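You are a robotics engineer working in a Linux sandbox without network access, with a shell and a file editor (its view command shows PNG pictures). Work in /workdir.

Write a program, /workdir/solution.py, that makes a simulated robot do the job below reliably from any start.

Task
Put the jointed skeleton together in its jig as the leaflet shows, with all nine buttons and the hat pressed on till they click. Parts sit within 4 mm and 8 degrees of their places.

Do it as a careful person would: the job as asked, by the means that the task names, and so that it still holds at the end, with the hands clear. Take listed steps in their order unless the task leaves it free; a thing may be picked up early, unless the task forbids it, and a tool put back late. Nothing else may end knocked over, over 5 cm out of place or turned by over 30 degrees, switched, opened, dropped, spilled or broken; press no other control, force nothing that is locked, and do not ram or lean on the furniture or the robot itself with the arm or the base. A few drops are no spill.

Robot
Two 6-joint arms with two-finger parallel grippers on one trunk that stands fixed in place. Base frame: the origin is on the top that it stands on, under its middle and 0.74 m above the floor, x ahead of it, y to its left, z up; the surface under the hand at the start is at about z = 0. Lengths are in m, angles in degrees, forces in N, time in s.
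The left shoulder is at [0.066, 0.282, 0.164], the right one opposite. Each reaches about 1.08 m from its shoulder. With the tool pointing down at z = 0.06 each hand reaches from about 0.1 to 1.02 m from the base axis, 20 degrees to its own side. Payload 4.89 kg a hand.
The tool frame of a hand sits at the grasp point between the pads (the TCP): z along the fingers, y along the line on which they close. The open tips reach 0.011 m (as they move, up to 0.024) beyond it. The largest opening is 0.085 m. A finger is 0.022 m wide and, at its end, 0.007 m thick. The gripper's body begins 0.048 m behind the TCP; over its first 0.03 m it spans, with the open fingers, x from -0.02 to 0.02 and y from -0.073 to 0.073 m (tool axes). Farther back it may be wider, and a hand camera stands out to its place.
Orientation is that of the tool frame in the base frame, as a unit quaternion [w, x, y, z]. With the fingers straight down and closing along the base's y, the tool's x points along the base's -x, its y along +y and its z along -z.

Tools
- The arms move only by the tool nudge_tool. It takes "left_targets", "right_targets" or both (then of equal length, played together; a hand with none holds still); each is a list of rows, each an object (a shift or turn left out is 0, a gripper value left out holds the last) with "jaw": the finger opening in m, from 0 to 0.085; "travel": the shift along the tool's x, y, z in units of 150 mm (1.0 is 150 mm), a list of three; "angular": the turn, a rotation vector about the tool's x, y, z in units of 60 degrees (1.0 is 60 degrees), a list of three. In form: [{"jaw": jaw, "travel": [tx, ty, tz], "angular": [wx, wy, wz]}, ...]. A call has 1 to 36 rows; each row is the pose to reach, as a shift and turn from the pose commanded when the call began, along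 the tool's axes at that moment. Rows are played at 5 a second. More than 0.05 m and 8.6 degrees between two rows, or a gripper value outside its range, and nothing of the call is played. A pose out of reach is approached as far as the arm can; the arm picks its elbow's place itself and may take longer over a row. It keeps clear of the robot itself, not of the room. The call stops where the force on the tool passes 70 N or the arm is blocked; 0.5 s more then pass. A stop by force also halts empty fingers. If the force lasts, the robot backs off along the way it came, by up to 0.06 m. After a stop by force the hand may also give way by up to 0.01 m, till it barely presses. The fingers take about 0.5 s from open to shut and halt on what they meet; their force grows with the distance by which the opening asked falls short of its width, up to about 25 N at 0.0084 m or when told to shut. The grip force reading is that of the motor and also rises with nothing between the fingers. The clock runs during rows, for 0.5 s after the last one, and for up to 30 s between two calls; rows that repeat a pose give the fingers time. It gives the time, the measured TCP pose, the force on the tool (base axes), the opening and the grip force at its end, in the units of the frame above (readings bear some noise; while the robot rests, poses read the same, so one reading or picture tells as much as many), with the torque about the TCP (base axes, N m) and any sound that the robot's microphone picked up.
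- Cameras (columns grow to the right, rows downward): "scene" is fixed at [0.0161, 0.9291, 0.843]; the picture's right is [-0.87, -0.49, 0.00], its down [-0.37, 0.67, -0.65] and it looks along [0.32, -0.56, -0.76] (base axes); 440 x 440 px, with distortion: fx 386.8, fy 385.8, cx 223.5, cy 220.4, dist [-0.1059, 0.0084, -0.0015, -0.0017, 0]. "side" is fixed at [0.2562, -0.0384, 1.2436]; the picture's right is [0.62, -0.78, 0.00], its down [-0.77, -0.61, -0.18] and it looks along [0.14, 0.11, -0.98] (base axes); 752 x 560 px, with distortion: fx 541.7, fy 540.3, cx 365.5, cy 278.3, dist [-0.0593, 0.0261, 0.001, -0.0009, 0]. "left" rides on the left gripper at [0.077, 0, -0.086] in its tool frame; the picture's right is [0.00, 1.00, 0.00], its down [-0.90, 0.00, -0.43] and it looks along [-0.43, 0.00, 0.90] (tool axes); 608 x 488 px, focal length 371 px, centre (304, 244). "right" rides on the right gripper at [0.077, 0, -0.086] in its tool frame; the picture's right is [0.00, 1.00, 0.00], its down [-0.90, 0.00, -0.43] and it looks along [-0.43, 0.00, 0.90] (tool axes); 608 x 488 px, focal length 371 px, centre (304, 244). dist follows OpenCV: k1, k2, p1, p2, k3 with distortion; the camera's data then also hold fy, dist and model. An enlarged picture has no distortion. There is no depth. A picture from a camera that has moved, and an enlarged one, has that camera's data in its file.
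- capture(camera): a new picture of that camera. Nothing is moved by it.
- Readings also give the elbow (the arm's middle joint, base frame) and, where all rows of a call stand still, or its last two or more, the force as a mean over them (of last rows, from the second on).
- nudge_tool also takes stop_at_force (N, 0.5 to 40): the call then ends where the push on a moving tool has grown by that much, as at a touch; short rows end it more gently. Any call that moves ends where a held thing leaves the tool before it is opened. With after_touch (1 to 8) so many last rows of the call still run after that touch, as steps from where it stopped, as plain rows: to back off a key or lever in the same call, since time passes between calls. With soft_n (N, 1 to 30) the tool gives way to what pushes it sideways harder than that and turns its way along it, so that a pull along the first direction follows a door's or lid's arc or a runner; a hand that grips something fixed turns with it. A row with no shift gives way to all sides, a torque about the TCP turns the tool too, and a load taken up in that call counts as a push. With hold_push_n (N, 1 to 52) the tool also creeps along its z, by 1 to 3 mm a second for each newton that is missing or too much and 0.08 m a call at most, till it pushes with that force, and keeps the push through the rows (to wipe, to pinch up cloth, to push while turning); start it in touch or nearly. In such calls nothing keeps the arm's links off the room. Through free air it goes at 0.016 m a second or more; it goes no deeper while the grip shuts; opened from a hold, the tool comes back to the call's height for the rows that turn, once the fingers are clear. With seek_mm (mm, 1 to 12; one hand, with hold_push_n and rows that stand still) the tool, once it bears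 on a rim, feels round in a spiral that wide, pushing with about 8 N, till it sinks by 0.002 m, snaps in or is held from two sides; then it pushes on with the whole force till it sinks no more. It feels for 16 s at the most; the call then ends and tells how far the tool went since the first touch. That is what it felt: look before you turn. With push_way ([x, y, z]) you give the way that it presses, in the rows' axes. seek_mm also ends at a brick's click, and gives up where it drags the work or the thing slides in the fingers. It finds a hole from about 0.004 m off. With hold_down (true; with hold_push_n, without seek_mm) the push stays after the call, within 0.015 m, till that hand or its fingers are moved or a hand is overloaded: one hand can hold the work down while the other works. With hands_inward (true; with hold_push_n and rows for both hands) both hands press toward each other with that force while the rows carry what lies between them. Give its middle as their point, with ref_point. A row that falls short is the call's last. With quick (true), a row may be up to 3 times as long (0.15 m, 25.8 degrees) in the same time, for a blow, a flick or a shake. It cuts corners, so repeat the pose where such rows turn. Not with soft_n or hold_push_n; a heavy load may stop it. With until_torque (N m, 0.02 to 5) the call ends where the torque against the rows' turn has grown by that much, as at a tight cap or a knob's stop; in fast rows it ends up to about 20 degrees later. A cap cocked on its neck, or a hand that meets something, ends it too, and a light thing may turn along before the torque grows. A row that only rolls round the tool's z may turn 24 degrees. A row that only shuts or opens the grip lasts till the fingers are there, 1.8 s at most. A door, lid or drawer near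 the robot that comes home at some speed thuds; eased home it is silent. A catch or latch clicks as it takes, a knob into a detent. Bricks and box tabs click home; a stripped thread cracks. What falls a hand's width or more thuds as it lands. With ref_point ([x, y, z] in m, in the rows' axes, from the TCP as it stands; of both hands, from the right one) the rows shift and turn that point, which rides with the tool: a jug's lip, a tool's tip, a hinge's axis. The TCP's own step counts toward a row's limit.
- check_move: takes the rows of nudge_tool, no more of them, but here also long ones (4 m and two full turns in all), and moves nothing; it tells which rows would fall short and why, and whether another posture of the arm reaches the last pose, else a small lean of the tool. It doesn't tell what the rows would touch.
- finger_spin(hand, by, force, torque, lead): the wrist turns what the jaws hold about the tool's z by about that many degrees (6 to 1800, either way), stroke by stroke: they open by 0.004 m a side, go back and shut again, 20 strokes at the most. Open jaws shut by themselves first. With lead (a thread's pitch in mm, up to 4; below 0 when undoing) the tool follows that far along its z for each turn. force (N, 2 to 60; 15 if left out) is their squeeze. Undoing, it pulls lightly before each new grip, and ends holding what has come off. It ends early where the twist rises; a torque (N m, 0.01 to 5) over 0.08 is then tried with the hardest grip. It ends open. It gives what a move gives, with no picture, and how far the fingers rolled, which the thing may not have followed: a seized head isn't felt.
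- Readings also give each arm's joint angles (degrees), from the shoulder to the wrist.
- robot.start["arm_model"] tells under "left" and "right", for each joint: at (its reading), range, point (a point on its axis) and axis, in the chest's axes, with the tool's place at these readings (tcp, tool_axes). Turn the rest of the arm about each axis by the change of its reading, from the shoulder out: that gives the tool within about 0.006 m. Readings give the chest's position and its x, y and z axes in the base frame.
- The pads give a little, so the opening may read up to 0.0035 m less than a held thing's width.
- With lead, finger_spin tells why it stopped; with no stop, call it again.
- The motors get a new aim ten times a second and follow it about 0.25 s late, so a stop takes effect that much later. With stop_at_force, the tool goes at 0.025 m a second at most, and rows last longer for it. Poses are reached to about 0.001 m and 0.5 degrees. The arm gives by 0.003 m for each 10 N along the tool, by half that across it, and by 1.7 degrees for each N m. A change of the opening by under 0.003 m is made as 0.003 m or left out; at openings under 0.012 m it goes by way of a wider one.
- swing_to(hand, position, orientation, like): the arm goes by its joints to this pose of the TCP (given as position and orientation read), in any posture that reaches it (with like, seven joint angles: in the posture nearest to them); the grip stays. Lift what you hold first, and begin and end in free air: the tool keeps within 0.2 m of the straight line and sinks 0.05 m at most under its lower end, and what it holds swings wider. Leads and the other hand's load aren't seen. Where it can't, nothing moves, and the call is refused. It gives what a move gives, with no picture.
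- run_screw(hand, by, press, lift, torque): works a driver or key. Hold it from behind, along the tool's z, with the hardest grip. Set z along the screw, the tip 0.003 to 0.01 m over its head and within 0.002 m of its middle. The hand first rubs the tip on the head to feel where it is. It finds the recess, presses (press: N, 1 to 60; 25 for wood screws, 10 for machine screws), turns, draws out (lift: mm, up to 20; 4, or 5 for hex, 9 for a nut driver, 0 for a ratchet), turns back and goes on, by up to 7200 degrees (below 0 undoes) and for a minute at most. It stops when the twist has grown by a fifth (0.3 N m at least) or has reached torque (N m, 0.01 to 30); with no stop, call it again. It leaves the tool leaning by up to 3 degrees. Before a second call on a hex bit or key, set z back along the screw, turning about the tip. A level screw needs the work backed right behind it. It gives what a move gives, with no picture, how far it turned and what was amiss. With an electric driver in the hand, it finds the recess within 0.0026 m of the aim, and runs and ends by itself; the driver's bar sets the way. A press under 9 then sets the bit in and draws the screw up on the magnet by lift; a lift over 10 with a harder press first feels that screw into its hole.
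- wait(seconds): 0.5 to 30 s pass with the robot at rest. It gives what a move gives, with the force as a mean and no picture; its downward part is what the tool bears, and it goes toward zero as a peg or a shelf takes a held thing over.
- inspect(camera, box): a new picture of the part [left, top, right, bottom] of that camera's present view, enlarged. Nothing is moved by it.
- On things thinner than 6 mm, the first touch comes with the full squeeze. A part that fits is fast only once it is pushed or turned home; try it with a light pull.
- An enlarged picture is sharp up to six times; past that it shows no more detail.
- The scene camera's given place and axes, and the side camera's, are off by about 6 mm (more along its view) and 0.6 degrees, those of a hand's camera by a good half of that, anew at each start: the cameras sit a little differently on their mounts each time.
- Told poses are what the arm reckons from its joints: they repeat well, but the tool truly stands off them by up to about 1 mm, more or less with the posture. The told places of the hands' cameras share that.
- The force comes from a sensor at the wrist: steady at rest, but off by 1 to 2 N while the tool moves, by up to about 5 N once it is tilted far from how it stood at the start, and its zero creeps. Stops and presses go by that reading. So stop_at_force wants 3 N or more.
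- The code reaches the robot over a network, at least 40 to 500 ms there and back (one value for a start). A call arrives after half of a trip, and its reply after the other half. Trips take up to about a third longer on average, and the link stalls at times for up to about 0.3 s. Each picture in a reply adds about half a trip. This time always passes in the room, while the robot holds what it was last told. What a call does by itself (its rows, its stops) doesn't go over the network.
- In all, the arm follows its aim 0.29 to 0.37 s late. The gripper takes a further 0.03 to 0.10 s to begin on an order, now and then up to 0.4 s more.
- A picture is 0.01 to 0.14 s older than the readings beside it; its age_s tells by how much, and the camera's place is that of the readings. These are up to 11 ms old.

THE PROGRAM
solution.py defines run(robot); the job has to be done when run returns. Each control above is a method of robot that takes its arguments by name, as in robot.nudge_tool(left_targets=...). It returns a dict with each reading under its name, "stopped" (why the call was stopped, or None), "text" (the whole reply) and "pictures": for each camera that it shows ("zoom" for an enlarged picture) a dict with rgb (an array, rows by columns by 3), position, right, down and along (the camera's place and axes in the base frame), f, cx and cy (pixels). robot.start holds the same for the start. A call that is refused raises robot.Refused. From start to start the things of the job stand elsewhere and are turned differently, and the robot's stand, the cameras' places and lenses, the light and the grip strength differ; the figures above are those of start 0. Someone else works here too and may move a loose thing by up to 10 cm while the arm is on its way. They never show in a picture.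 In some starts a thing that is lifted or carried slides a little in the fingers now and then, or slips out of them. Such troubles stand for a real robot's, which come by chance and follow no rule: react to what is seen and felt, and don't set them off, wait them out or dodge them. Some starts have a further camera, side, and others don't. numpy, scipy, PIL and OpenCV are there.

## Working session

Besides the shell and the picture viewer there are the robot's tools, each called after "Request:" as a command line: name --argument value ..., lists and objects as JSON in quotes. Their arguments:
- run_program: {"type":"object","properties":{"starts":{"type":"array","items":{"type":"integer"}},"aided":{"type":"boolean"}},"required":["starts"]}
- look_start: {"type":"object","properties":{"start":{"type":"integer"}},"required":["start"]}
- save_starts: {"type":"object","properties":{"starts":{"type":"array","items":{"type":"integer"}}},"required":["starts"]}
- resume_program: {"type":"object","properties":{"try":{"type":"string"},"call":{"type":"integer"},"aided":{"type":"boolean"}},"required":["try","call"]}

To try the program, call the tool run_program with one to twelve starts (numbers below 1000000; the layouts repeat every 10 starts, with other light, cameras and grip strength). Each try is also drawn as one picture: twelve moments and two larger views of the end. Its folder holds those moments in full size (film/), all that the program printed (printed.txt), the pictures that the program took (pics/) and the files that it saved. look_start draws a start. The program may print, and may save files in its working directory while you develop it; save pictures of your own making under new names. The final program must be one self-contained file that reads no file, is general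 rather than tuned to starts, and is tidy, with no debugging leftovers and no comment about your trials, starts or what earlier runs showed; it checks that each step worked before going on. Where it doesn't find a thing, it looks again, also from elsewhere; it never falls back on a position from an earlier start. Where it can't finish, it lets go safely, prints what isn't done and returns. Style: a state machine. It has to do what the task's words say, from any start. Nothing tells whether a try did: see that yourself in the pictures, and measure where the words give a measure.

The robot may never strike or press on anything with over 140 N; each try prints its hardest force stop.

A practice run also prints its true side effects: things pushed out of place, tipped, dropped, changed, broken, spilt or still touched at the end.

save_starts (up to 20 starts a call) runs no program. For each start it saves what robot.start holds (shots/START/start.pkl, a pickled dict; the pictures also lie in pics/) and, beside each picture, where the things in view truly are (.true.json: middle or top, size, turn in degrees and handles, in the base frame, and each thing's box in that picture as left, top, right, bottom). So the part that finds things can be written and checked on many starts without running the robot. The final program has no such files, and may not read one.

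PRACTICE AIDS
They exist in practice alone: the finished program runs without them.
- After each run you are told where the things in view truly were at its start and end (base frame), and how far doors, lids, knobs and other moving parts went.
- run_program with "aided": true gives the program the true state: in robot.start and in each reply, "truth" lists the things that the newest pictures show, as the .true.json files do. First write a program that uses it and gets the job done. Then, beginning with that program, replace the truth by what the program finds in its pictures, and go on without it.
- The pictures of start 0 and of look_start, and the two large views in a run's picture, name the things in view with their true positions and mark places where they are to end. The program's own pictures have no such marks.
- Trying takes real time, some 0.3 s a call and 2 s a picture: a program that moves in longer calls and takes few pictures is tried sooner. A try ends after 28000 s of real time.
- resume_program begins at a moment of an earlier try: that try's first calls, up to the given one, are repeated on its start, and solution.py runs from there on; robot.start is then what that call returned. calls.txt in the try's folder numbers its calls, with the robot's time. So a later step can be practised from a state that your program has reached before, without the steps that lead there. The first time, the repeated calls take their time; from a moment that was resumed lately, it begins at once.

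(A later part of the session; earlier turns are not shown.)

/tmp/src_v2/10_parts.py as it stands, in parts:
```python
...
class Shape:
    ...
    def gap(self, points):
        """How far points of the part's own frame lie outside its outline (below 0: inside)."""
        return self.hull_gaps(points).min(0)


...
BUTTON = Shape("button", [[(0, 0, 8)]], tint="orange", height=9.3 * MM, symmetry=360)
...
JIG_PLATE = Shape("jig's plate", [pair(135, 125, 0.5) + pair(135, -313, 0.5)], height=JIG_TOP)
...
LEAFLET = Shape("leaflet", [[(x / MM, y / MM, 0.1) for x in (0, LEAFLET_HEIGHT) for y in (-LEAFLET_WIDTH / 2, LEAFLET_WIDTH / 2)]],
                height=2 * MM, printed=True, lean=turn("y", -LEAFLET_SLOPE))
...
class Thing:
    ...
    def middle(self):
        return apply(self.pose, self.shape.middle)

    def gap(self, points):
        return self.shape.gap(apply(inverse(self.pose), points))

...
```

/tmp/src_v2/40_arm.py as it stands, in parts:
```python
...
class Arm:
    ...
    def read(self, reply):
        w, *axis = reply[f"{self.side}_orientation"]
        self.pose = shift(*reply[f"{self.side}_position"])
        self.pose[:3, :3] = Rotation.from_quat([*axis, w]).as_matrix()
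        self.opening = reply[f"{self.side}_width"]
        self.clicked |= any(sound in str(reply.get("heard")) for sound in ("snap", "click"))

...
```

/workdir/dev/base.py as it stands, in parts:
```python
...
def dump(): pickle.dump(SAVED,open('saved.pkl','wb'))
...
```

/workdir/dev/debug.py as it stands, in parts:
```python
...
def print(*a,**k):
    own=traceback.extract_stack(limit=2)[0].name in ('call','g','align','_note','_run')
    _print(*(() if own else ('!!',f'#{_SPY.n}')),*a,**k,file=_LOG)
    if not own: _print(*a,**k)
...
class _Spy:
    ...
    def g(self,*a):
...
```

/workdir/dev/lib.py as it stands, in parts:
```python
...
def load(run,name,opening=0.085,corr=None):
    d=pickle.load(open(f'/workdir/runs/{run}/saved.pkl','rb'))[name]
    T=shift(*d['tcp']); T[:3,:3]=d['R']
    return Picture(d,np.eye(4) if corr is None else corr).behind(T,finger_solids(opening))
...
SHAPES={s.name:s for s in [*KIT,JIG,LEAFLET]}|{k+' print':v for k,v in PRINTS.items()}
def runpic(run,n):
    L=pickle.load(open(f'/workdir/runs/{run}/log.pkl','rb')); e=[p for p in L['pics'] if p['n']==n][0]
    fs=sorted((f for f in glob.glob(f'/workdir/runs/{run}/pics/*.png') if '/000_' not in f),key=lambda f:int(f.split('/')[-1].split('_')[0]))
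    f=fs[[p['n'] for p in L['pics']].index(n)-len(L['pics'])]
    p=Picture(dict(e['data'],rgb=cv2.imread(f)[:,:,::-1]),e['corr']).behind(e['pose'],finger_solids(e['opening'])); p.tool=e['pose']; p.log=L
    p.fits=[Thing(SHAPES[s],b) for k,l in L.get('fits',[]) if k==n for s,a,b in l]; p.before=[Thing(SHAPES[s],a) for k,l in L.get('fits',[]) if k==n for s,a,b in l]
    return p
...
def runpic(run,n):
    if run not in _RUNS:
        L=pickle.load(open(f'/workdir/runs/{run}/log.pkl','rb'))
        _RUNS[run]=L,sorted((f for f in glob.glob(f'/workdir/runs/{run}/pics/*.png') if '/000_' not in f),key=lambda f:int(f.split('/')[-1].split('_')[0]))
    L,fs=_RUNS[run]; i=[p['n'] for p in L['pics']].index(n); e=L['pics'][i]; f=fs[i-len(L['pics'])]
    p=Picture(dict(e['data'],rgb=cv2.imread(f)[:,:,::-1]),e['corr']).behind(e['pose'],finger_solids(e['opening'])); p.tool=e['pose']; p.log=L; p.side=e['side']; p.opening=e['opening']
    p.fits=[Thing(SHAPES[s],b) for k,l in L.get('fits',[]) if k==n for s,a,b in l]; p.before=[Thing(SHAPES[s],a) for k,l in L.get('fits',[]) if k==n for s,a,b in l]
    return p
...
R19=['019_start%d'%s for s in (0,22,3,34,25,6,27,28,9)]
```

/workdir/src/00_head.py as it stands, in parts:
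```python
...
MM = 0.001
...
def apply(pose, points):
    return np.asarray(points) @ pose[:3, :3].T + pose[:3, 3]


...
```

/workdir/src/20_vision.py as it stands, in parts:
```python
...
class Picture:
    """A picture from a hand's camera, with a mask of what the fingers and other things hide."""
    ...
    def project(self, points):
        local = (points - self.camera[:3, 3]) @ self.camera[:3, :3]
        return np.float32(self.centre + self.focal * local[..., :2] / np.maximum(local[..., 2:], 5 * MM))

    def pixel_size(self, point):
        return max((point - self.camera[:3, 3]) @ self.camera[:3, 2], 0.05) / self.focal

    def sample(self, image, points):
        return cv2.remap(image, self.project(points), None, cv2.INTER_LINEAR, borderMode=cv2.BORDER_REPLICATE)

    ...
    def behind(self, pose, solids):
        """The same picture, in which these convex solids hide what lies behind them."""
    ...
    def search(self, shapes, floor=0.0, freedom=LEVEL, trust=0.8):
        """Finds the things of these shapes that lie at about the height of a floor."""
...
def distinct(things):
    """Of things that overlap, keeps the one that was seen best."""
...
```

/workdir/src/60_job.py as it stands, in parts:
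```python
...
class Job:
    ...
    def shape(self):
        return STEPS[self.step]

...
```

```bash
cd /workdir && cat src/60_job.py
```

```text
# ---------------------------------------------------------------- the job

def view(x, y, z, yaw, pitch=0):
    return flat(x, y, z, yaw) @ turn("y", pitch) @ DOWN


def mirrored(side, pose):
    mirror = mirror_of(side)
    return pose * mirror * mirror[:, None]


JIG_SEARCH = [view(0.36, y, 0.42, 0, 15) for y in (0.05, -0.2, 0.25)]
JIG_VIEWS = [(90, -90, 0.34, 0), (50, -60, 0.13, 0), (0, -60, 0.14, 90), (10, -130, 0.14, -90), (-50, -120, 0.13, 180),
             (-40, -80, 0.3, 180)]                        # u, v, height and yaw, from the jig's origin
OVERVIEWS = [(0, -115, 0.24, 0), (0, -115, 0.24, 180)]
SURVEY = [view(0.2, 0.17, 0.36, -140, 10), view(0.5, 0.53, 0.38, 0, 5), view(0.36, 0.46, 0.38, 165, 5)]
SECOND_SURVEY = [view(0.58, 0.3, 0.38, 45, 5), view(0.4, 0.64, 0.3, 10, 10), view(0.27, 0.66, 0.3, 150, 0),
                 view(0.26, 0.16, 0.32, -160, 5), view(0.56, 0.05, 0.38, 0, 10), view(0.36, 0.2, 0.34, 20, 10)]
LOOK, CARRY = 0.06, 0.048                                 # heights for a look at a part, and of a carried part
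TRIES = 24                                                # fresh starts and setbacks, for each step


@dataclass(eq=False)
class Plan:
    thing: Thing
    arm: Arm
    grip: Grip
    idle: np.ndarray                                      # the posture in which the other arm waits
    offers: int                                           # how often the part may be offered to its seat; 0: only set aside
    cost: float

    @property
    def tool(self):
        return self.thing.pose @ self.grip.hold


def lift_from(pose):
    """How far a part is lifted from a pose to be carried."""
    return max(CARRY - pose[2, 3], 0.026)


def tightness(spare):
    """The cost of having only so much room to spare."""
    return np.where(spare > 0, 12 * np.maximum(1 - spare / AMPLE, 0), np.inf)


class Job:
    """The state machine. Each state is a method that returns the next state, or None at the end."""

    def __init__(self, robot):
        self.robot = robot
        self.arms = {side: Arm(robot, side) for side in ("left", "right")}
        self.arm = self.arms["left"]                      # the one at work
        self.room, self.table = Room(), Table()
        self.step = self.plan = None
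        self.hold = None                                  # the tool's pose in the frame of the part that it holds
        self.seat = self.goal = None                      # where that part is to go: as noted, and as the hand sees it
        self.lost_at = None                               # where a part was last known to be
        self.measured = False                             # the pegs have been measured since anything went wrong
        self.tries = Counter()                            # by step
        self.failures = Counter()                         # by step, arm and grip

    def run(self):
        state = self.begin
        while state:
            try:
                state = state()
            except (Setback, self.robot.Refused) as setback:
                print(f"{self.step or 'Setting up'}: {setback}")
                state = None if state == self.finish else self.recover if self.may_try() else self.finish
        missing = [step for step in STEPS if step not in self.table.fitted]
        print(f"Not done: {', '.join(missing)}." if missing else "The skeleton is put together.")

    def may_try(self):
        self.tries[self.step] += 1 if self.step else TRIES // 4
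        return self.tries[self.step] < TRIES

    @property
    def shape(self):
        return STEPS[self.step]

    @property
    def load(self):
        """The held part as balls in the tool's frame."""
        if self.hold is None:
            return None
        centres = apply(inverse(self.hold), self.shape.rim[::20] - (0, 0, self.shape.height / 2))
        return np.c_[centres, np.full(len(centres), 0.012)]

    # ------------------------------------------------------------ getting about

    def other(self, arm):
        return self.arms[opposite(arm.side)]

    def travel(self, arm, pose, opening=None, then=()):
        """Takes a hand to a pose, if the robot allows a way there and on through further poses. Tells whether it does."""
        for poses in self.room.routes(arm.side, arm.posture, posture_of(arm.side, pose), self.other(arm).posture, self.load):
            if arm.allows([*poses, *then]):
                arm.follow(poses, opening)
                return True
            if then and arm.allows(poses):
                break
        return False

    def rest(self, arm, posture=RESTS[0]):
        there = np.abs((arm.posture - posture) / (2, 0.01, 0.01, 3, 3, 3)).max() < 1
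        return there or self.travel(arm, Figure(arm.side, posture).tool[0])

    def spare(self, arm, tools, idle=RESTS[0], load=None):
        """The least clearance over each series of tool poses (the last axis of poses)."""
        postures = posture_of(arm.side, tools.reshape(-1, 4, 4))
        return self.room.clearance(arm.side, postures, idle, load).reshape(tools.shape[:-2]).min(-1)

    # ------------------------------------------------------------ looking

    def look_from(self, arm, pose):
        """A picture from a pose, or None if the hand can't get there."""
        if self.spare(arm, pose[None]) < 0 or not self.rest(self.other(arm)) or not self.travel(arm, pose, 0.085):
            return None
        self.arm = arm
        return arm.picture()

    def over_jig(self, u, v, height, yaw):
        return view(*apply(self.table.jig, (u * MM, v * MM, 0))[:2], height, yaw)

    def beside_leaflet(self, picture):
        return picture.behind(self.room.leaflet, LEAFLET.solids)

    def look_round(self, arm, pose):
        """Notes what can be seen from a pose. Enlarged pictures are exposed anew, so they show what glare hides."""
        picture = self.look_from(arm, pose)
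        if picture is None:
            return None
        picture = self.beside_leaflet(picture)
        self.table.note(picture)
        glare = picture.glare() * (picture.hidden == 0)
        for _ in range(5):
            density = cv2.blur(np.float32(glare), (130, 130), borderType=cv2.BORDER_CONSTANT)
            _, most, _, (column, row) = cv2.minMaxLoc(cv2.GaussianBlur(density, (0, 0), 10))
            if most < 0.08:
                break
            self.table.note(self.beside_leaflet(arm.enlarge(column, row, 95)))
            glare[max(row - 60, 0):row + 60, max(column - 75, 0):column + 75] = 0
        return picture

    def look_for_part(self, arm, pose):
        """Tells whether one more part for the present step can be seen from a pose."""
        known = len(self.table.lying(self.shape))
        picture = self.look_round(arm, pose)
        if picture and len(self.table.lying(self.shape)) <= known:
            self.table.note_stray(picture, self.shape)
        return len(self.table.lying(self.shape)) > known

    # ------------------------------------------------------------ planning

    def plans_for(self, thing):
        """The better ways to take a thing."""
        grips = GRIPS[thing.shape]
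        holds = np.array([grip.hold for grip in grips])
        tools = thing.pose @ holds
        series = np.stack([raised(tools, height) for height in (0, LOOK / 3, LOOK)], 1)
        costs = np.array([grip.cost for grip in grips]) + 2 * np.maximum(3 * MM - self.table.crowding(thing, grips), 0) / MM
        fits = np.array([grip.direct for grip in grips])
        seated = np.array(self.table.seats(self.step))[None] @ holds[fits][:, None]
        seated = np.stack([seated, raised(seated, CARRY)], 2)
        plans = []
        for arm in self.arms.values():
            postures = posture_of(arm.side, tools)
            effort = np.abs(postures[:, 5]) / 200 + postures[:, 1] + (arm is not self.arm)
            effort += [3 * self.failures[self.step, arm, grip] for grip in grips]
            for rank, idle in enumerate(RESTS):
                spare, onward = self.spare(arm, series, idle), np.full(len(grips), np.inf)
                if spare.max() > 0 and not thing.askew:
                    onward[fits] = tightness(self.spare(arm, seated, idle).max(1)) / 2
                total = costs + effort + 0.5 * rank + tightness(spare) + np.minimum(onward, 8)
                plans += [Plan(thing, arm, grips[i], idle, 3 * (onward[i] < 8), total[i]) for i in np.argsort(total)[:12] if spare[i] > 0]
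                if total.min() < 3 or spare.max() < -0.5:
                    break
        return sorted(plans, key=lambda plan: plan.cost)

    # ------------------------------------------------------------ the states

    def begin(self):
        for arm in self.arms.values():
            arm.follow(arm.line(shift(0, 0, max(0.36 - arm.pose[2, 3], 0)) @ arm.aim, 0.03))
        return self.find_jig

    def find_jig(self):
        for arm in self.arms.values():
            for pose in JIG_SEARCH:
                picture = self.look_from(arm, mirrored(arm.side, pose))
                for thing in distinct(picture.search([JIG], freedom=LOOSE)) if picture else []:
                    self.table.jig = levelled(thing.pose)
                    return self.survey
        raise Setback("the jig isn't to be seen")

    def survey(self):
        """Each hand in turn calibrates its camera on the jig and looks over its side of the table."""
        edges = []
        for arm in self.arms.values():
            pictures = []
            for place in JIG_VIEWS:
                picture = self.look_from(arm, self.over_jig(*place))
                pictures += [picture] if picture else []
                if picture and self.room.leaflet is None:
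                    self.room.leaflet = next((thing.pose for thing in distinct(picture.search([LEAFLET], freedom=LOOSE))), None)
            if len(pictures) < 4 or self.room.leaflet is None:
                raise Setback("the jig or the leaflet isn't seen from enough sides")
            arm.correction, jig, match = calibrate(pictures, self.table.jig)
            if match < 0.8:
                raise Setback("the pictures of the jig don't agree")
            self.table.jig = levelled(jig)
            self.room.leaflet = levelled(pictures[0].fit(LEAFLET, self.room.leaflet, LOOSE, 8 * MM).pose)
            for picture in (pictures[0], pictures[-1]):
                self.table.note(self.beside_leaflet(picture))
            pictures = [self.look_round(arm, mirrored(arm.side, pose)) for pose in SURVEY]
            edges += [picture.table_edge() for picture in pictures if picture]
        self.room.wall = min(filter(None, edges), default=self.room.wall)
        for arm in (self.arm, self.other(self.arm)):
            for pose in SECOND_SURVEY:
                if not self.table.complete:
                    self.look_round(arm, mirrored(arm.side, pose))
        return self.choose

    def choose(self):
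        """Takes up the next step of the leaflet, and brings a hand over a part for it."""
        self.plan = None
        self.step = next((step for step in STEPS if step not in self.table.fitted), None)
        if self.step is None or not self.may_try():
            return self.finish
        if self.step not in SLOTS and not self.measured:
            return self.measure
        plans = [plan for thing in self.table.lying(self.shape) for plan in self.plans_for(thing)]
        for plan in sorted(plans, key=lambda plan: (not plan.thing.askew, plan.cost))[:60]:
            descent = [raised(plan.tool, height) for height in np.linspace(LOOK, 0, 6)]
            if self.rest(self.other(plan.arm), plan.idle) and self.travel(plan.arm, descent[0], plan.grip.opening, descent):
                self.plan, self.arm = plan, plan.arm
                return self.approach
        return self.search

    def measure(self):
        """Measures the fitted bones against each other, and so their pegs."""
        self.measured = True
        for arm in (self.arm, self.other(self.arm)):
            for place in OVERVIEWS:
                picture = self.look_from(arm, self.over_jig(*place))
                if picture:
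                    self.table.remeasure(picture)
                    return self.choose
        return self.choose

    def search(self):
        """Looks from further places until a part for the step shows."""
        for arm in (self.arm, self.other(self.arm)):
            poses = [self.over_jig(*place) for place in OVERVIEWS] + [mirrored(arm.side, pose) for pose in SURVEY + SECOND_SURVEY]
            if any(self.look_for_part(arm, pose) for pose in poses):
                return self.choose
        print(f"{self.step}: no part for it is found within reach")
        return self.finish

    def look_nearby(self):
        """Looks for a part that has been moved or has slipped, from over its last place."""
        place, self.lost_at = self.lost_at[:2], None
        away = place - (BASE * mirror_of(self.arm.side)[:3])[:2]
        x, y = place + away * (np.clip(np.linalg.norm(away), 0.3, 0.8) / np.linalg.norm(away) - 1)
        for height, yaws in ((0.2, (0, 45, -45, 90, -90)), (0.3, (180, 135, -135, 90, -90))):
            poses = [view(x, y, height, yaw_of(self.arm.aim @ DOWN) + yaw) for yaw in yaws]
            pose = next((pose for pose in poses if self.spare(self.arm, pose[None]) > AMPLE / 2), None)
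            if pose is not None and self.look_for_part(self.arm, pose):
                break
        return self.choose

    def approach(self):
        """Looks closely whether the part still lies as noted, and just how."""
        thing = self.plan.thing
        picture = self.arm.picture(thing.middle, thing.shape.radius + 0.03)
        level = picture.fit(thing.shape, levelled(thing.pose), LEVEL, 5 * MM)
        askew = picture.fit(thing.shape, thing.pose, ASKEW, 6 * MM)
        was_askew, thing.askew = thing.askew, askew.match > level.match + 0.15 or thing.askew and askew.pose[2, 3] > 4 * MM
        seen = askew if thing.askew else level
        if seen.match < 0.65 or seen.share < 0.3:
            self.table.loose.remove(thing)
            self.lost_at = thing.middle
            raise Setback("the part is no longer where it was")
        if thing.shape is BUTTON:
            seen.pose = flat(*seen.pose[:3, 3], yaw_of(thing.pose))
        thing.pose = seen.pose if thing.askew else levelled(seen.pose)
        return self.grasp if thing.askew == was_askew else self.choose

    def grasp(self):
        arm, plan, tool = self.arm, self.plan, self.plan.tool
        doubt = 3 * MM if plan.thing.askew else 0
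        arm.settle(raised(tool, self.shape.height + 3 * MM + doubt))
        arm.feel(deeper(tool, doubt), 6, 2.5 * MM)
        self.lost_at = plan.thing.middle
        if arm.short_of(tool) > 3 * MM + doubt:
            raise Setback("the fingers met something on the way down")
        arm.grip(0)
        if not -4.5 * MM < arm.opening - plan.grip.width < 2 * MM:
            self.table.loose.remove(plan.thing)
            raise Setback("the fingers didn't close on the part")
        along, _, depth = (inverse(tool) @ arm.pose)[:3, 3]
        self.hold, self.lost_at = plan.grip.hold @ shift(along, 0, depth), None
        self.table.loose.remove(plan.thing)
        arm.retreat(lift_from(plan.thing.pose))
        return self.carry if plan.offers else self.set_aside

    def set_aside(self):
        """Lays the held part on a free spot, from which it can be taken in a grip that suits the jig."""
        arm = self.arm
        self.plan.offers = 0
        for roomy in (True, False):
            for things in self.table.free_spots(self.shape, arm.pose @ inverse(self.hold)):
                tools = np.array([thing.pose for thing in things]) @ self.hold
                series = np.stack([raised(tools, CARRY), tools], 1)
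                costs = tightness(self.spare(arm, series, self.plan.idle, self.load))
                best = np.argmin(costs + np.abs(posture_of(arm.side, tools)[:, 5] - arm.posture[5]) / 400)
                if costs[best] == np.inf or roomy and not any(plan.offers and plan.cost < 10 for plan in self.plans_for(things[best])):
                    continue
                if self.travel(arm, series[best, 0], then=[tools[best]]):
                    arm.follow(arm.line(raised(tools[best], 0.02), 0.015))
                    arm.feel(deeper(tools[best], 8 * MM), 3, 2.5 * MM)
                    self.table.loose.append(things[best])
                    self.release()
                    return self.choose
        print(f"{self.step}: there is no free spot on the table")
        return self.finish

    def release(self):
        self.arm.grip(self.arm.opening + 2 * PLAY)
        self.hold = None
        self.arm.retreat(LOOK, 0.025)

    def carry(self):
        """Takes the part over its seat."""
        arm, seats = self.arm, self.table.seats(self.step)
        self.plan.offers -= 1
        tools = np.array(seats) @ self.hold
        series = np.stack([raised(tools, lift_from(seats[0])), tools], 1)
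        costs = tightness(self.spare(arm, series, self.plan.idle, self.load))
        for i in np.argsort(costs + np.abs(posture_of(arm.side, tools)[:, 5] - arm.posture[5]) / 40):
            if costs[i] < np.inf and self.travel(arm, series[i, 0], then=[tools[i]]):
                self.seat = seats[i]
                return self.sight
        self.plan.offers = 0
        raise Setback("there is no clear way to the jig")

    def sight(self):
        """Measures how the part lies in the fingers, and where its seat is."""
        arm, shape = self.arm, self.shape
        picture = arm.picture()
        freedom = np.array([2, 2, 0.3, 1, 1, 0.1] if shape is BUTTON else [3, 3, 0.4, 8, 8, 20]) * MM
        held = picture.fit(shape, arm.pose @ inverse(self.hold), freedom, 3 * MM)
        if held.match < (0.65 if self.tries[self.step] < 3 else 0.3):     # if it is so again, that is the light
            self.plan.offers = 0
            raise Setback("the part doesn't lie right in the fingers")
        self.hold = inverse(held.pose) @ arm.pose
        self.goal = self.table.offset(picture.behind_things([held])) @ self.seat
        return self.insert

    def insert(self):
        arm, tool = self.arm, self.goal @ self.hold
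        snaps = self.shape in (BUTTON, HAT)
        arm.clicked = False
        arm.settle(raised(tool, 0.011 if self.step in SLOTS else 0.009 if snaps else 0.017))
        arm.feel(deeper(tool, 2 * MM), 7)
        if arm.short_of(tool) > 3 * MM and not (snaps and arm.clicked):
            raise Setback("the part doesn't go down on its seat")
        if snaps and not arm.clicked:
            arm.feel(deeper(tool, 7 * MM), 25)
        self.release()
        return self.press if snaps and not arm.clicked else self.check

    def press(self):
        """Presses a part that hasn't clicked yet with the tips of the shut fingers."""
        arm = self.arm
        top = self.goal @ shift(0, 0, 11 * MM if self.shape is BUTTON else PLATE)
        tool = view(*top[:2, 3], top[2, 3] + tip_at(0), yaw_of(arm.aim @ DOWN))
        arm.grip(0)
        arm.settle(raised(tool, 0.01))
        arm.feel(deeper(tool, 0.013), 40)
        arm.retreat(LOOK, 0.025)
        arm.grip(self.plan.grip.opening)
        return self.check

    def check(self):
        """Looks whether the part lies in its seat, and notes just how."""
        shape, picture = self.shape, self.arm.picture()
        offset = self.table.offset(picture.behind(self.seat, shape.solids))
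        free = picture.fit(shape, offset @ self.seat, np.array([3, 3, 2, 30, 30, 50]) * MM, 3 * MM)
        pose = inverse(offset) @ picture.fit(shape, offset @ self.seat, SEATED, 3 * MM).pose
        there = free.match > 0.6 and distance(pose, self.seat) < 3 * MM and tilt_of(free.pose) < 3
        if not there and not (self.arm.clicked and shape in (BUTTON, HAT)):
            self.lost_at = self.seat[:3, 3]
            raise Setback("the part isn't in its place")
        self.table.fitted[self.step] = Thing(shape, levelled(pose, self.seat[2, 3]) if there else self.seat)
        return self.choose

    def recover(self):
        """Gets the hand clear after a setback. A part that is still held is offered again or laid down, a lost one looked for."""
        arm, plan = self.arm, self.plan
        if self.step is None:
            return self.begin
        if plan is None:
            return self.choose
        self.failures[self.step, arm, plan.grip] += 1
        if self.hold is not None:
            self.measured = False
            arm.grip(0)
            part = arm.pose @ inverse(self.hold)
            if arm.opening > plan.grip.width / 2:
                arm.retreat(max(CARRY - part[2, 3], 0))
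                return self.carry if plan.offers else self.set_aside
            self.hold, self.lost_at = None, apply(part, self.shape.middle)
        self.plan = None
        if arm.pose[2, 3] < 0.075:
            arm.grip(max(arm.opening + PLAY, plan.grip.opening))
            arm.retreat(LOOK)
        return self.choose if self.lost_at is None else self.look_nearby

    def finish(self):
        """Lets go of what may still be held, and takes both hands clear."""
        if self.hold is not None:
            self.arm.feel(raised(self.arm.aim, -(self.arm.pose @ inverse(self.hold))[2, 3]), 4)
            self.release()
        for arm in (self.arm, self.other(self.arm)):
            self.rest(arm)


def run(robot):
    Job(robot).run()
```

```bash
cd /workdir && cat dev/debug.py dev/seg.sh dev/mkresume.py dev/lib.py dev/t_survey.py dev/t_plan.py; ls; ls runs 2>/dev/null | tail -30
```

```text
# ================================================================ DEBUG LAYER
import pickle, time, traceback
np.set_printoptions(suppress=True, precision=2, linewidth=200)
_LOG=open('log.txt','w',buffering=1); _print=print
def print(*a,**k):
    own=traceback.extract_stack(limit=2)[0].name in ('call','g','align','_note','_run')
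    _print(*(() if own else ('!!',f'#{_SPY.n}')),*a,**k,file=_LOG)
    if not own: _print(*a,**k)
_T0=time.time(); _N=[0]; _PICS=[]; _FITS=[]
def _p(pose): return f"({pose[0,3]*1e3:.1f},{pose[1,3]*1e3:.1f},{pose[2,3]*1e3:.1f} y{yaw_of(pose):.1f} t{min(tilt_of(pose),180-tilt_of(pose)):.1f})"
class _Spy:
    def __init__(s, r): s._r=r; s.start=r.start; s.Refused=r.Refused; s.n=0; s.clock=0
    def __getattr__(s, name):
        def call(**kw):
            if s.n>1500 or time.time()-_T0>3600: raise SystemError('debug guard')
            s.n+=1; o=getattr(s._r,name)(**kw)
            if name in ('capture','inspect'):
                _N[0]=s.n; return o
            if name=='check_move':
                if 'every row' not in o['text']: print(f"    #{s.n} check: {len(list(kw.values())[0])} rows: {o['text'][:150]}")
                return o
            side='left' if 'left_targets' in kw or kw.get('hand')=='left' else 'right'
            opts={k:v for k,v in kw.items() if 'targets' not in k}
            extra={k:v for k,v in o.items() if k not in ('head pan, tilt','text','pictures','stopped','clock','chest position','chest axes') and not k.startswith(('left','right','stopped'))}
            if 'out of reach' in o['text']: print('    #%d'%s.n,[l for l in o['text'].split('\n') if 'out of reach' in l][0][:200])
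            if opts or extra or o.get('stopped') or VERBOSE:
                st=(o.get('stopped') or ''); st='STOP' if 'as much as was asked' in st else st[:200]
                print(f"    #{s.n} {side[0]} n={len(kw.get(side+'_targets',[]))} {list(opts.values())} -> p={np.array(o.get(side+'_position'))*1e3} F={o.get(side+'_contact_force')} w={o.get(side+'_width')} {extra or ''} {st}")
            s.clock=o.get('clock'); return o
        return call
VERBOSE=False
def _wrap_state(name):
    f=getattr(Job,name)
    def g(self,*a):
        if name=='choose':
            T=self.table
            _STATES[_SPY.n]=dict(jig=T.jig,leaflet=self.room.leaflet,wall=self.room.wall,side=self.arm.side,loose=[(t.shape.name,t.pose,t.match,t.share,t.askew) for t in T.loose],fitted={k:t.pose for k,t in T.fitted.items()},corr={k:a.correction for k,a in self.arms.items()},aim={k:a.aim for k,a in self.arms.items()},mount={k:a.mount for k,a in self.arms.items()})
            n0=_SPY.n
        r=f(self,*a)
        if name=='choose' and r==self.approach:
            p=self.plan; print(f"[{_SPY.clock}s @{n0} {time.time()-_T0:.0f}s] {self.step}: {p.arm.side} at {_p(p.thing.pose)} offers={p.offers} lean={180-tilt_of(p.grip.hold):.0f} w={p.grip.width*1e3:.0f} idle={p.idle[0]} cost={p.cost:.1f}{' ASKEW' if p.thing.askew else ''}")
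        if name=='survey':
            print('survey',_SPY.clock,f'{time.time()-_T0:.0f}s','jig',_p(self.table.jig),'leaflet',_p(self.room.leaflet),'wall',self.room.wall,[(a.side,untwist(a.correction)*1e3) for a in self.arms.values()])
            print('  counts',{k.name:len(self.table.lying(k)) for k in KIT if len(self.table.lying(k))!=KIT[k]} or 'complete')
        if name in ('search','press','set_aside','recover','measure','look_nearby'): print(f'  #{_SPY.n} {name} ->',r.__name__)
        if name=='insert': print(f'    insert done, clicked={self.arm.clicked}')
        return r
    g.__name__=name; setattr(Job,name,g)
_STATES={}
for _n in ('choose','survey','set_aside','recover','search','press','measure','look_nearby'): _wrap_state(_n)
_align=align
def align(sights,freedom,reach):
    r=_align(sights,freedom,reach); fr=traceback.extract_stack(limit=4); who=[f.name for f in fr[:-1]]
    if not {'search','calibrate','<listcomp>','note_stray'}&set(who):
        mid=np.mean([t.middle for _,t in sights],0); d=untwist(r[0]); R=_PICS[-1]['pose'][:3,:3]
        print(f"    pic#{_N[0]} {who[-2]}/{sights[0][1].shape.name if who[-1]=='fit' else 'assembly'}: d={(apply(r[0],mid)-mid)@R*1e3} rot={np.degrees(d[3:])@R} match={r[1]:.2f} share={r[2]:.2f}")
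        _FITS.append((_N[0],[(next((k+' print' for k,v in PRINTS.items() if v is t.shape),t.shape.name),t.pose,r[0]@t.pose) for _,t in sights]))
    return r
_dev=Arm.develop
def _develop(self,data):
    _PICS.append(dict(n=_N[0],side=self.side,pose=self.pose,opening=self.opening,corr=self.correction,data={k:v for k,v in data.items() if k!='rgb'})); return _dev(self,data)
Arm.develop=_develop
_feel=Arm.feel
def _note(self,goal,force,*a):
    _feel(self,goal,force,*a); print(f"       short {self.short_of(goal)*1e3:.1f} side {(inverse(self.pose)@goal)[:2,3]*1e3}")
Arm.feel=_note
_PREPARE=None
def run(robot): _run(robot)
def _run(robot):
    global _SPY
    _SPY=_Spy(robot)
    try: (_PREPARE(_SPY) if _PREPARE else Job(_SPY)).run()
    finally:
        print('END clock',_SPY.clock,'calls',_SPY.n,'pics',len(_PICS),f'{time.time()-_T0:.0f}s')
        pickle.dump(dict(states=_STATES,pics=_PICS,fits=_FITS),open('log.pkl','wb'))
#!/bin/sh
# seg.sh RUN FROM TO
awk -v a=$2 -v b=$3 '{n=-1; if (match($0,/[#@][0-9]+/)) n=substr($0,RSTART+1,RLENGTH-1)+0; if(n>=0) cur=n; if(cur>=a&&cur<=b) print}' /workdir/runs/$1/log.txt | cut -c1-190
import sys,pickle
import numpy as np
run,n=sys.argv[1],int(sys.argv[2]); n0=int(sys.argv[3]) if len(sys.argv)>3 else n
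L=pickle.load(open(f'/workdir/runs/{run}/log.pkl','rb'))
if n not in L['states']: print(sorted(L['states'])); sys.exit(1)
S=L['states'][n]
def plain(x):
    if isinstance(x,np.ndarray): return x.tolist()
    if isinstance(x,dict): return {k:plain(v) for k,v in x.items()}
    if isinstance(x,(list,tuple)): return [plain(v) for v in x]
    if isinstance(x,np.generic): return x.item()
    return x
open('/tmp/resume.py','w').write(f'''
_S={plain(S)!r}
_EXTRA=None
def _PREPARE(spy):
    A=np.array; spy.n={n0}+2
    spy.start=dict(spy.start,pictures={{s:spy._r.capture(camera=s)['pictures'][s] for s in ('left','right')}})
    job=Job(spy); shapes={{s.name:s for s in KIT}}; T=job.table
    T.jig=A(_S['jig']); job.room.leaflet=A(_S['leaflet']); job.room.wall=_S.get('wall',0.78); T.loose=[Thing(shapes[a],A(b),*c) for a,b,*c in _S['loose']]
    T.fitted={{k:Thing(STEPS[k],A(v)) for k,v in _S['fitted'].items()}}; job.arm=job.arms[_S.get('side','left')]
    for k,a in job.arms.items(): a.correction=A(_S['corr'][k]); a.aim=A(_S['aim'][k]) if {n0==n} else a.aim
    job.begin=(lambda: _EXTRA(job)) if _EXTRA else job.choose
    return job
''')
import glob,sys,pickle,time
sys.path.insert(0,'/workdir/dev')
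from truth import things as truth_things
for f in sorted(glob.glob('/workdir/src/*.py')):
    exec(compile(open(f).read(),f,'exec'))
def load(run,name,opening=0.085,corr=None):
    d=pickle.load(open(f'/workdir/runs/{run}/saved.pkl','rb'))[name]
    T=shift(*d['tcp']); T[:3,:3]=d['R']
    return Picture(d,np.eye(4) if corr is None else corr).behind(T,finger_solids(opening))
def draw(p,things,scale=1,labels=True):
    im=np.uint8(p.rgb[:,:,::-1]*(1-0.35*p.hidden[...,None])+p.hidden[...,None]*(0,60,0)).copy()
    im=cv2.resize(im,None,fx=scale,fy=scale,interpolation=cv2.INTER_CUBIC)
    for t in things:
        for u in (p.project(apply(t.pose,t.shape.rim[::2]))+0.5)*scale-0.5:
            if 0<=u[0]<im.shape[1]-1 and 0<=u[1]<im.shape[0]-1: im[int(u[1]+.5),int(u[0]+.5)]=(0,255,0) if t.shape.name!='jig' else (255,255,0)
        if labels:
            u=p.project(t.middle)*scale; cv2.putText(im,f'{t.shape.name[:5]} {t.match:.2f}',(int(u[0]),int(u[1])),0,0.45,(0,0,255),1,cv2.LINE_AA)
    return im
def sheet(ims,cols,out,scale=1.0):
    ims=[cv2.resize(i,None,fx=scale,fy=scale,interpolation=cv2.INTER_AREA) for i in ims]
    while len(ims)%cols: ims.append(np.zeros_like(ims[0]))
    cv2.imwrite(out,np.vstack([np.hstack(ims[i:i+cols]) for i in range(0,len(ims),cols)]))
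SHAPES={s.name:s for s in [*KIT,JIG,LEAFLET]}|{k+' print':v for k,v in PRINTS.items()}
def runpic(run,n):
    L=pickle.load(open(f'/workdir/runs/{run}/log.pkl','rb')); e=[p for p in L['pics'] if p['n']==n][0]
    fs=sorted((f for f in glob.glob(f'/workdir/runs/{run}/pics/*.png') if '/000_' not in f),key=lambda f:int(f.split('/')[-1].split('_')[0]))
    f=fs[[p['n'] for p in L['pics']].index(n)-len(L['pics'])]
    p=Picture(dict(e['data'],rgb=cv2.imread(f)[:,:,::-1]),e['corr']).behind(e['pose'],finger_solids(e['opening'])); p.tool=e['pose']; p.log=L
    p.fits=[Thing(SHAPES[s],b) for k,l in L.get('fits',[]) if k==n for s,a,b in l]; p.before=[Thing(SHAPES[s],a) for k,l in L.get('fits',[]) if k==n for s,a,b in l]
    return p
_RUNS={}
def runpic(run,n):
    if run not in _RUNS:
        L=pickle.load(open(f'/workdir/runs/{run}/log.pkl','rb'))
        _RUNS[run]=L,sorted((f for f in glob.glob(f'/workdir/runs/{run}/pics/*.png') if '/000_' not in f),key=lambda f:int(f.split('/')[-1].split('_')[0]))
    L,fs=_RUNS[run]; i=[p['n'] for p in L['pics']].index(n); e=L['pics'][i]; f=fs[i-len(L['pics'])]
    p=Picture(dict(e['data'],rgb=cv2.imread(f)[:,:,::-1]),e['corr']).behind(e['pose'],finger_solids(e['opening'])); p.tool=e['pose']; p.log=L; p.side=e['side']; p.opening=e['opening']
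    p.fits=[Thing(SHAPES[s],b) for k,l in L.get('fits',[]) if k==n for s,a,b in l]; p.before=[Thing(SHAPES[s],a) for k,l in L.get('fits',[]) if k==n for s,a,b in l]
    return p
import re
def cases(runs,pattern):
    for run in runs:
        for l in open(f'/workdir/runs/{run}/log.txt'):
            m=re.search(r'pic#(\d+) '+pattern,l)
            if m: yield run,int(m.group(1)),l.strip()
R19=['019_start%d'%s for s in (0,22,3,34,25,6,27,28,9)]
exec(open('/workdir/dev/lib.py').read())
out={}
for run in (sys.argv[1:] or R19):
    L=pickle.load(open(f'runs/{run}/log.pkl','rb')); n0=min(L['states']); S=L['states'][n0]
    T=Table(); T.jig=S['jig']; t0=time.time(); k=0; edges=[]
    for e in L['pics'][1:]:
        if e['n']<=n0 and e['pose'][2,3]>0.29:
            p=runpic(run,e['n']); p.camera=p.told@S['corr'][e['side']]
            p=p.behind(S['leaflet'],LEAFLET.solids); T.note(p); k+=1
            if p.focal<380: edges.append(p.table_edge())
    print(run,k,f'{time.time()-t0:.0f}s',{s.name:len(T.lying(s)) for s in KIT if len(T.lying(s))!=KIT[s]},'min trust',round(min(t.trust for t in T.loose),2),[round(e,3) for e in edges if e],S['wall'])
    out[run]=dict(S,loose=[(t.shape.name,t.pose,t.match,t.share,t.askew) for t in T.loose])
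pickle.dump(out,open('/tmp/layouts.pkl','wb'))
exec(open('/workdir/dev/lib.py').read())
# dry run of the planner on known and random layouts
class Fake:
    Refused=KeyError
class FArm(Arm):
    def __init__(s,robot,side):
        s.side=side; s.aim=s.pose=Figure(side,RESTS[0]).tool[0]; s.opening=0.085; s.clicked=False; s.rows=0; s.high=0
    def allows(s,p): return True
    def play(s,poses,jaw=None,**o):
        s.aim=s.pose=poses[-1]; s.rows+=len(poses)
        if JOB.hold is not None: s.high=max(s.high,max(p[2,3] for p in poses))
    def grip(s,o): s.opening=JOB.plan.grip.width if o==0 else o
    def feel(s,goal,force,stride=0): s.aim=s.pose=goal if JOB.hold is None else deeper(goal,-8*MM)
Arm=FArm
class Dry(Job):
    def begin(s): return s.choose
    def measure(s): s.measured=True; return s.choose
    def search(s):
        for t in s.table.lying(s.shape): s.notes.append(f'NOPLAN {s.step} {t.middle[:2].round(3)} y{yaw_of(t.pose):.0f}')
        s.table.fitted[s.step]=Thing(s.shape,s.table.seats(s.step)[0]); return s.choose
    def approach(s):
        p=s.plan
        if p.cost>9 or not p.offers: s.notes.append(f'{s.step}@{p.thing.middle[:2].round(2)}{p.arm.side[0]} l{180-tilt_of(p.grip.hold):.0f} c{p.cost:.0f}{"" if p.offers else "*"}')
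        return s.grasp
    def sight(s):
        s.arm.aim=s.arm.pose=raised(s.seat@s.hold,LOOK); s.hold=None; s.table.fitted[s.step]=Thing(s.shape,s.seat); return s.choose
def dry(S,loose):
    global JOB
    JOB=j=Dry(Fake()); j.notes=[]; j.table.jig=S['jig']; j.room.leaflet=S['leaflet']; j.room.wall=S['wall']; j.table.loose=loose
    t0=time.time(); j.run(); print('   ',f'{time.time()-t0:.0f}s rows',sum(a.rows for a in j.arms.values()),'high',round(max(a.high for a in j.arms.values()),2),'; '.join(j.notes),flush=True)
LY=pickle.load(open('/tmp/layouts.pkl','rb'))
def scatter(S,rng):
    loose=[]; plate=Thing(JIG_PLATE,S['jig'])
    for shape,count in KIT.items():
        for _ in range(count):
            while True:
                t=Thing(shape,flat(rng.uniform(0.08,S['wall']-0.07),rng.uniform(-0.7,0.7),0,rng.uniform(0,360))@shift(*-shape.middle[:2],0)); o=t.outline
                l=apply(inverse(S['leaflet']),o)
                if plate.gap(o).min()>0.012 and all(u.gap(o).min()>0.02 for u in loose) and np.hypot(o[:,0]-0.06,abs(o[:,1])-0.42).min()>0.093 and np.hypot(o[:,0],o[:,1]).min()>0.1 \
                   and (np.maximum(-l[:,0],abs(l[:,1])-0.213).min()>0.02) and o[:,0].max()<S['wall']-0.05 and o[:,0].min()>0.04: break
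            loose.append(t)
    return loose
if sys.argv[1]=='known':
    for run,S in LY.items():
        print(run,end=' '); loose=[Thing(SHAPES[a],b,*c) for a,b,*c in S['loose']]
        loose=[t for t in loose if not(t.shape is BUTTON and any(u.shape is SKULL and u.gap(t.middle)<0 for u in loose))]
        dry(S,loose)
else:
    for seed in range(int(sys.argv[1]),int(sys.argv[2])):
        rng=np.random.default_rng(seed); S=dict(list(LY.values())[seed%9])
        if seed%3==0: S['jig']=flat(0.295,rng.choice([-0.056,0.044,0.144]),0,0); S['leaflet']=flat(0.52,S['jig'][1,3]-0.09,0,0)
        print(seed,S['jig'][:2,3].round(3),end=' '); dry(S,scatter(S,rng))
build.sh
dev
pics
runs
shots
solution.py
src
start0
018_start0
019_start0
019_start22
019_start25
019_start27
019_start28
019_start3
019_start34
019_start41
019_start6
019_start9
020_start22
021_start50
021_start51
021_start52
021_start53
021_start54
021_start55
021_start56
021_start57
021_start58
021_start59
```

```bash
cd /workdir && cat dev/truth.py | head -30; ls runs/021_start50 | head; grep -n "counts\|^survey" runs/021_start5*/log.txt | cut -c1-200; cp -r src /tmp/src_v3
```

```text
import json,glob,pickle,numpy as np
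def things(s):
    seen={}
    for f in glob.glob(f'/workdir/shots/{s}/pics/*.true.json'):
        for t in json.load(open(f))['things']: seen[(t['name'],tuple(t['centre']))]=t
    return list(seen.values())
calls.txt
film
film.png
log.pkl
log.txt
pics
printed.txt
solution.py
runs/021_start50/log.txt:3:survey 287.4 546s jig (343.8,193.9,0.0 y0.4 t0.0) leaflet (551.4,181.0,0.0 y0.2 t0.0) wall 0.7860000000000001 [('left', array([-2.91, -0.81,  0.77, -0.76,  0.73, -0.49])), (
runs/021_start50/log.txt:4:  counts {'button': 7}
runs/021_start51/log.txt:3:survey 154.1 372s jig (295.0,-56.4,0.0 y-0.3 t0.0) leaflet (508.6,-179.5,0.0 y-6.4 t0.0) wall 0.7360000000000001 [('left', array([ 3.02,  0.1 , -3.2 , -1.59,  2.29,  5.35]))
runs/021_start51/log.txt:4:  counts complete
runs/021_start52/log.txt:3:survey 287.4 517s jig (345.0,194.1,0.0 y-0.1 t0.0) leaflet (562.4,65.1,0.0 y-1.9 t0.0) wall 0.7860000000000001 [('left', array([-1.74,  2.79, -0.83, -5.43,  1.15, -4.29])), 
runs/021_start52/log.txt:4:  counts {'button': 8}
runs/021_start53/log.txt:3:survey 161.1 336s jig (295.6,144.5,0.0 y0.0 t0.0) leaflet (521.6,50.2,0.0 y-0.2 t0.0) wall 0.7380000000000001 [('left', array([ 1.37, -0.15, -3.52, -1.27,  3.28,  4.78])), (
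runs/021_start53/log.txt:4:  counts complete
runs/021_start54/log.txt:3:survey 173.3 355s jig (345.3,194.4,0.0 y-0.1 t0.0) leaflet (566.4,115.7,0.0 y-2.3 t0.0) wall 0.7880000000000001 [('left', array([ 1.68,  0.03, -1.15,  5.02,  0.9 ,  0.99])),
runs/021_start54/log.txt:4:  counts complete
runs/021_start55/log.txt:3:survey 168.9 366s jig (344.9,194.2,0.0 y0.1 t0.0) leaflet (570.7,116.2,0.0 y-2.6 t0.0) wall 0.7860000000000001 [('left', array([ 2.12,  0.25,  0.95, -2.16, -4.71,  1.23])), 
runs/021_start55/log.txt:4:  counts complete
runs/021_start56/log.txt:3:survey 167.1 371s jig (344.6,193.9,0.0 y0.2 t0.0) leaflet (525.0,94.3,0.0 y-1.3 t0.0) wall 0.7860000000000001 [('left', array([-0.57,  0.36, -4.23, -4.05, -0.59,  3.66])), (
runs/021_start56/log.txt:4:  counts complete
runs/021_start57/log.txt:3:survey 159.8 366s jig (345.6,193.4,0.0 y0.1 t0.0) leaflet (569.3,109.4,0.0 y0.4 t0.0) wall 0.7880000000000001 [('left', array([-1.08,  0.97,  1.62,  9.8 , -0.96, -2.55])), (
runs/021_start57/log.txt:4:  counts complete
runs/021_start58/log.txt:3:survey 163.4 360s jig (346.0,193.8,0.0 y-0.4 t0.0) leaflet (554.5,78.7,0.0 y-1.6 t0.0) wall 0.7880000000000001 [('left', array([ 1.89,  0.73, -2.11,  4.14, -5.83,  8.  ])), 
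runs/021_start58/log.txt:4:  counts complete
runs/021_start59/log.txt:3:survey 175.4 366s jig (344.8,144.3,0.0 y0.1 t0.0) leaflet (574.1,65.0,0.0 y2.8 t0.0) wall 0.7860000000000001 [('left', array([ 1.38,  0.23, -0.62,  0.56,  0.39,  0.36])), ('
runs/021_start59/log.txt:4:  counts complete
```

```bash
cd /workdir && cat > dev/t_btn.py <<'EOF'
exec(open('/workdir/dev/lib.py').read())
ORANGE=np.float32([1,0,-1.25])
Picture.is_orange=lambda s,t: True
R21=['021_start%d'%s for s in range(50,60)]
runs=(R19+R21)[int(sys.argv[1])::2]
out=[]
for run in runs:
    L=pickle.load(open(f'runs/{run}/log.pkl','rb')); n0=min(L['states']); S=L['states'][n0]
    for e in L['pics'][1:]:
        if e['n']<=n0 and e['pose'][2,3]>0.29:
            p=runpic(run,e['n']); p.camera=p.told@S['corr'][e['side']]
            p=p.behind(S['leaflet'],LEAFLET.solids)
            for t in distinct(p.search([BUTTON],trust=0.7)):
                rim,normals=t.shape.rim,t.shape.normals
                inner,outer=(p.sample(p.rgb,apply(t.pose,rim+way*normals)[None])[0] for way in (-3*MM,4*MM))
                col=p.sample(p.rgb,apply(t.pose,t.shape.solids[0]*(0.7,0.7,1))[None])[0]
                u=p.project(t.middle); k=0.02/p.pixel_size(t.middle)
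                crop=cv2.warpAffine(np.uint8(p.rgb),np.float32([[32/k,0,32-u[0]*32/k],[0,32/k,32-u[1]*32/k]]),(64,64))
                out.append(dict(run=run,n=e['n'],xy=t.middle[:2],trust=t.trust,inner=inner,outer=outer,col=col,crop=crop,zoom=p.focal>380,
                   plate=Thing(JIG_PLATE,S['jig']).gap(t.outline).min(),
                   near=[(a,Thing(SHAPES[a],b).gap(t.middle)) for a,b,*c in S['loose'] if Thing(SHAPES[a],b).gap(t.middle)<0.004]))
pickle.dump(out,open(f'/tmp/btn{sys.argv[1]}.pkl','wb'))
EOF
time (OMP_NUM_THREADS=1 python3 dev/t_btn.py 0 & OMP_NUM_THREADS=1 python3 dev/t_btn.py 1; wait)
cat > /tmp/a.py <<'EOF'
import pickle,numpy as np,cv2
C=pickle.load(open('/tmp/btn0.pkl','rb'))+pickle.load(open('/tmp/btn1.pkl','rb'))
C=[c for c in C if c['plate']>-0.004]
for c in C:
    i,o=c['inner']+1,c['outer']+1
    c['y']=np.median(np.log(i[:,1]/i[:,2]*o[:,2]/o[:,1])); c['rb']=np.median(np.log(i[:,0]/i[:,2]*o[:,2]/o[:,0]))
    c['kind']='button' if any(a=='button' for a,g in c['near']) else (c['near'][0][0] if c['near'] else 'none')
import collections
for kind in sorted({c['kind'] for c in C}):
    for lo,hi in((0.7,0.8),(0.8,1.1)):
        D=[c for c in C if c['kind']==kind and lo<c['trust']<=hi]
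        if D: print(kind,lo,len(D),'G/B',np.percentile([c['y'] for c in D],[0,2,50,98,100]).round(2),'R/B',np.percentile([c['rb'] for c in D],[0,2,50,98,100]).round(2))
D=sorted([c for c in C if c['kind']!='button' and c['trust']>0.75],key=lambda c:-c['rb'])[:60]+sorted([c for c in C if c['kind']=='button'],key=lambda c:c['rb'])[:24]
ims=[]
for c in D:
    im=cv2.resize(c['crop'][:,:,::-1],(90,90)); cv2.putText(im,f"{c['run'][-2:]} {c['kind'][:3]} {c['trust']:.2f}",(1,10),0,0.35,(255,0,0),1); cv2.putText(im,f"{c['y']:.2f} {c['rb']:.2f}",(1,86),0,0.35,(255,0,0),1); ims.append(im)
while len(ims)%12: ims.append(np.zeros_like(ims[0]))
cv2.imwrite('/tmp/g.png',np.vstack([np.hstack(ims[i:i+12]) for i in range(0,len(ims),12)]))
EOF
python3 /tmp/a.py
```

```text
button 0.7 16 G/B [0.47 0.47 0.78 1.15 1.15] R/B [0.82 0.82 1.67 2.17 2.2 ]
button 0.8 474 G/B [0.15 0.56 0.93 1.39 1.48] R/B [0.2  1.14 1.77 2.35 2.46]
forearm 0.7 23 G/B [0.17 0.17 0.24 0.27 0.27] R/B [0.26 0.28 0.44 0.48 0.49]
forearm 0.8 1 G/B [0.25 0.25 0.25 0.25 0.25] R/B [0.4 0.4 0.4 0.4 0.4]
left shin 0.7 15 G/B [0.15 0.17 0.25 0.27 0.27] R/B [0.28 0.31 0.46 0.49 0.49]
none 0.7 9 G/B [0.05 0.06 0.31 1.32 1.45] R/B [0.07 0.1  0.46 2.17 2.38]
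none 0.8 40 G/B [0.33 0.4  1.12 1.27 1.29] R/B [0.64 0.66 2.   2.18 2.2 ]
rib cage 0.7 40 G/B [0.02 0.05 0.25 0.3  0.32] R/B [0.07 0.09 0.44 0.52 0.56]
rib cage 0.8 3 G/B [0.11 0.12 0.22 0.26 0.26] R/B [0.23 0.24 0.37 0.45 0.45]
right shin 0.7 19 G/B [0.21 0.22 0.24 0.29 0.29] R/B [0.38 0.38 0.44 0.5  0.51]
right shin 0.8 1 G/B [0.27 0.27 0.27 0.27 0.27] R/B [0.48 0.48 0.48 0.48 0.48]
skull 0.7 9 G/B [-0.05 -0.04 -0.01  0.22  0.22] R/B [-0.03 -0.03  0.03  0.38  0.39]
skull 0.8 51 G/B [-0.1  -0.1  -0.06  0.02  0.05] R/B [-0.12 -0.09 -0.04  0.14  0.18]
thigh 0.7 3 G/B [0.22 0.22 0.23 0.24 0.25] R/B [0.39 0.39 0.41 0.44 0.44]
upper arm 0.7 4 G/B [0.2  0.2  0.22 0.23 0.23] R/B [0.36 0.36 0.41 0.42 0.42]
real	0m19.556s
user	0m33.636s
sys	0m2.398s
```

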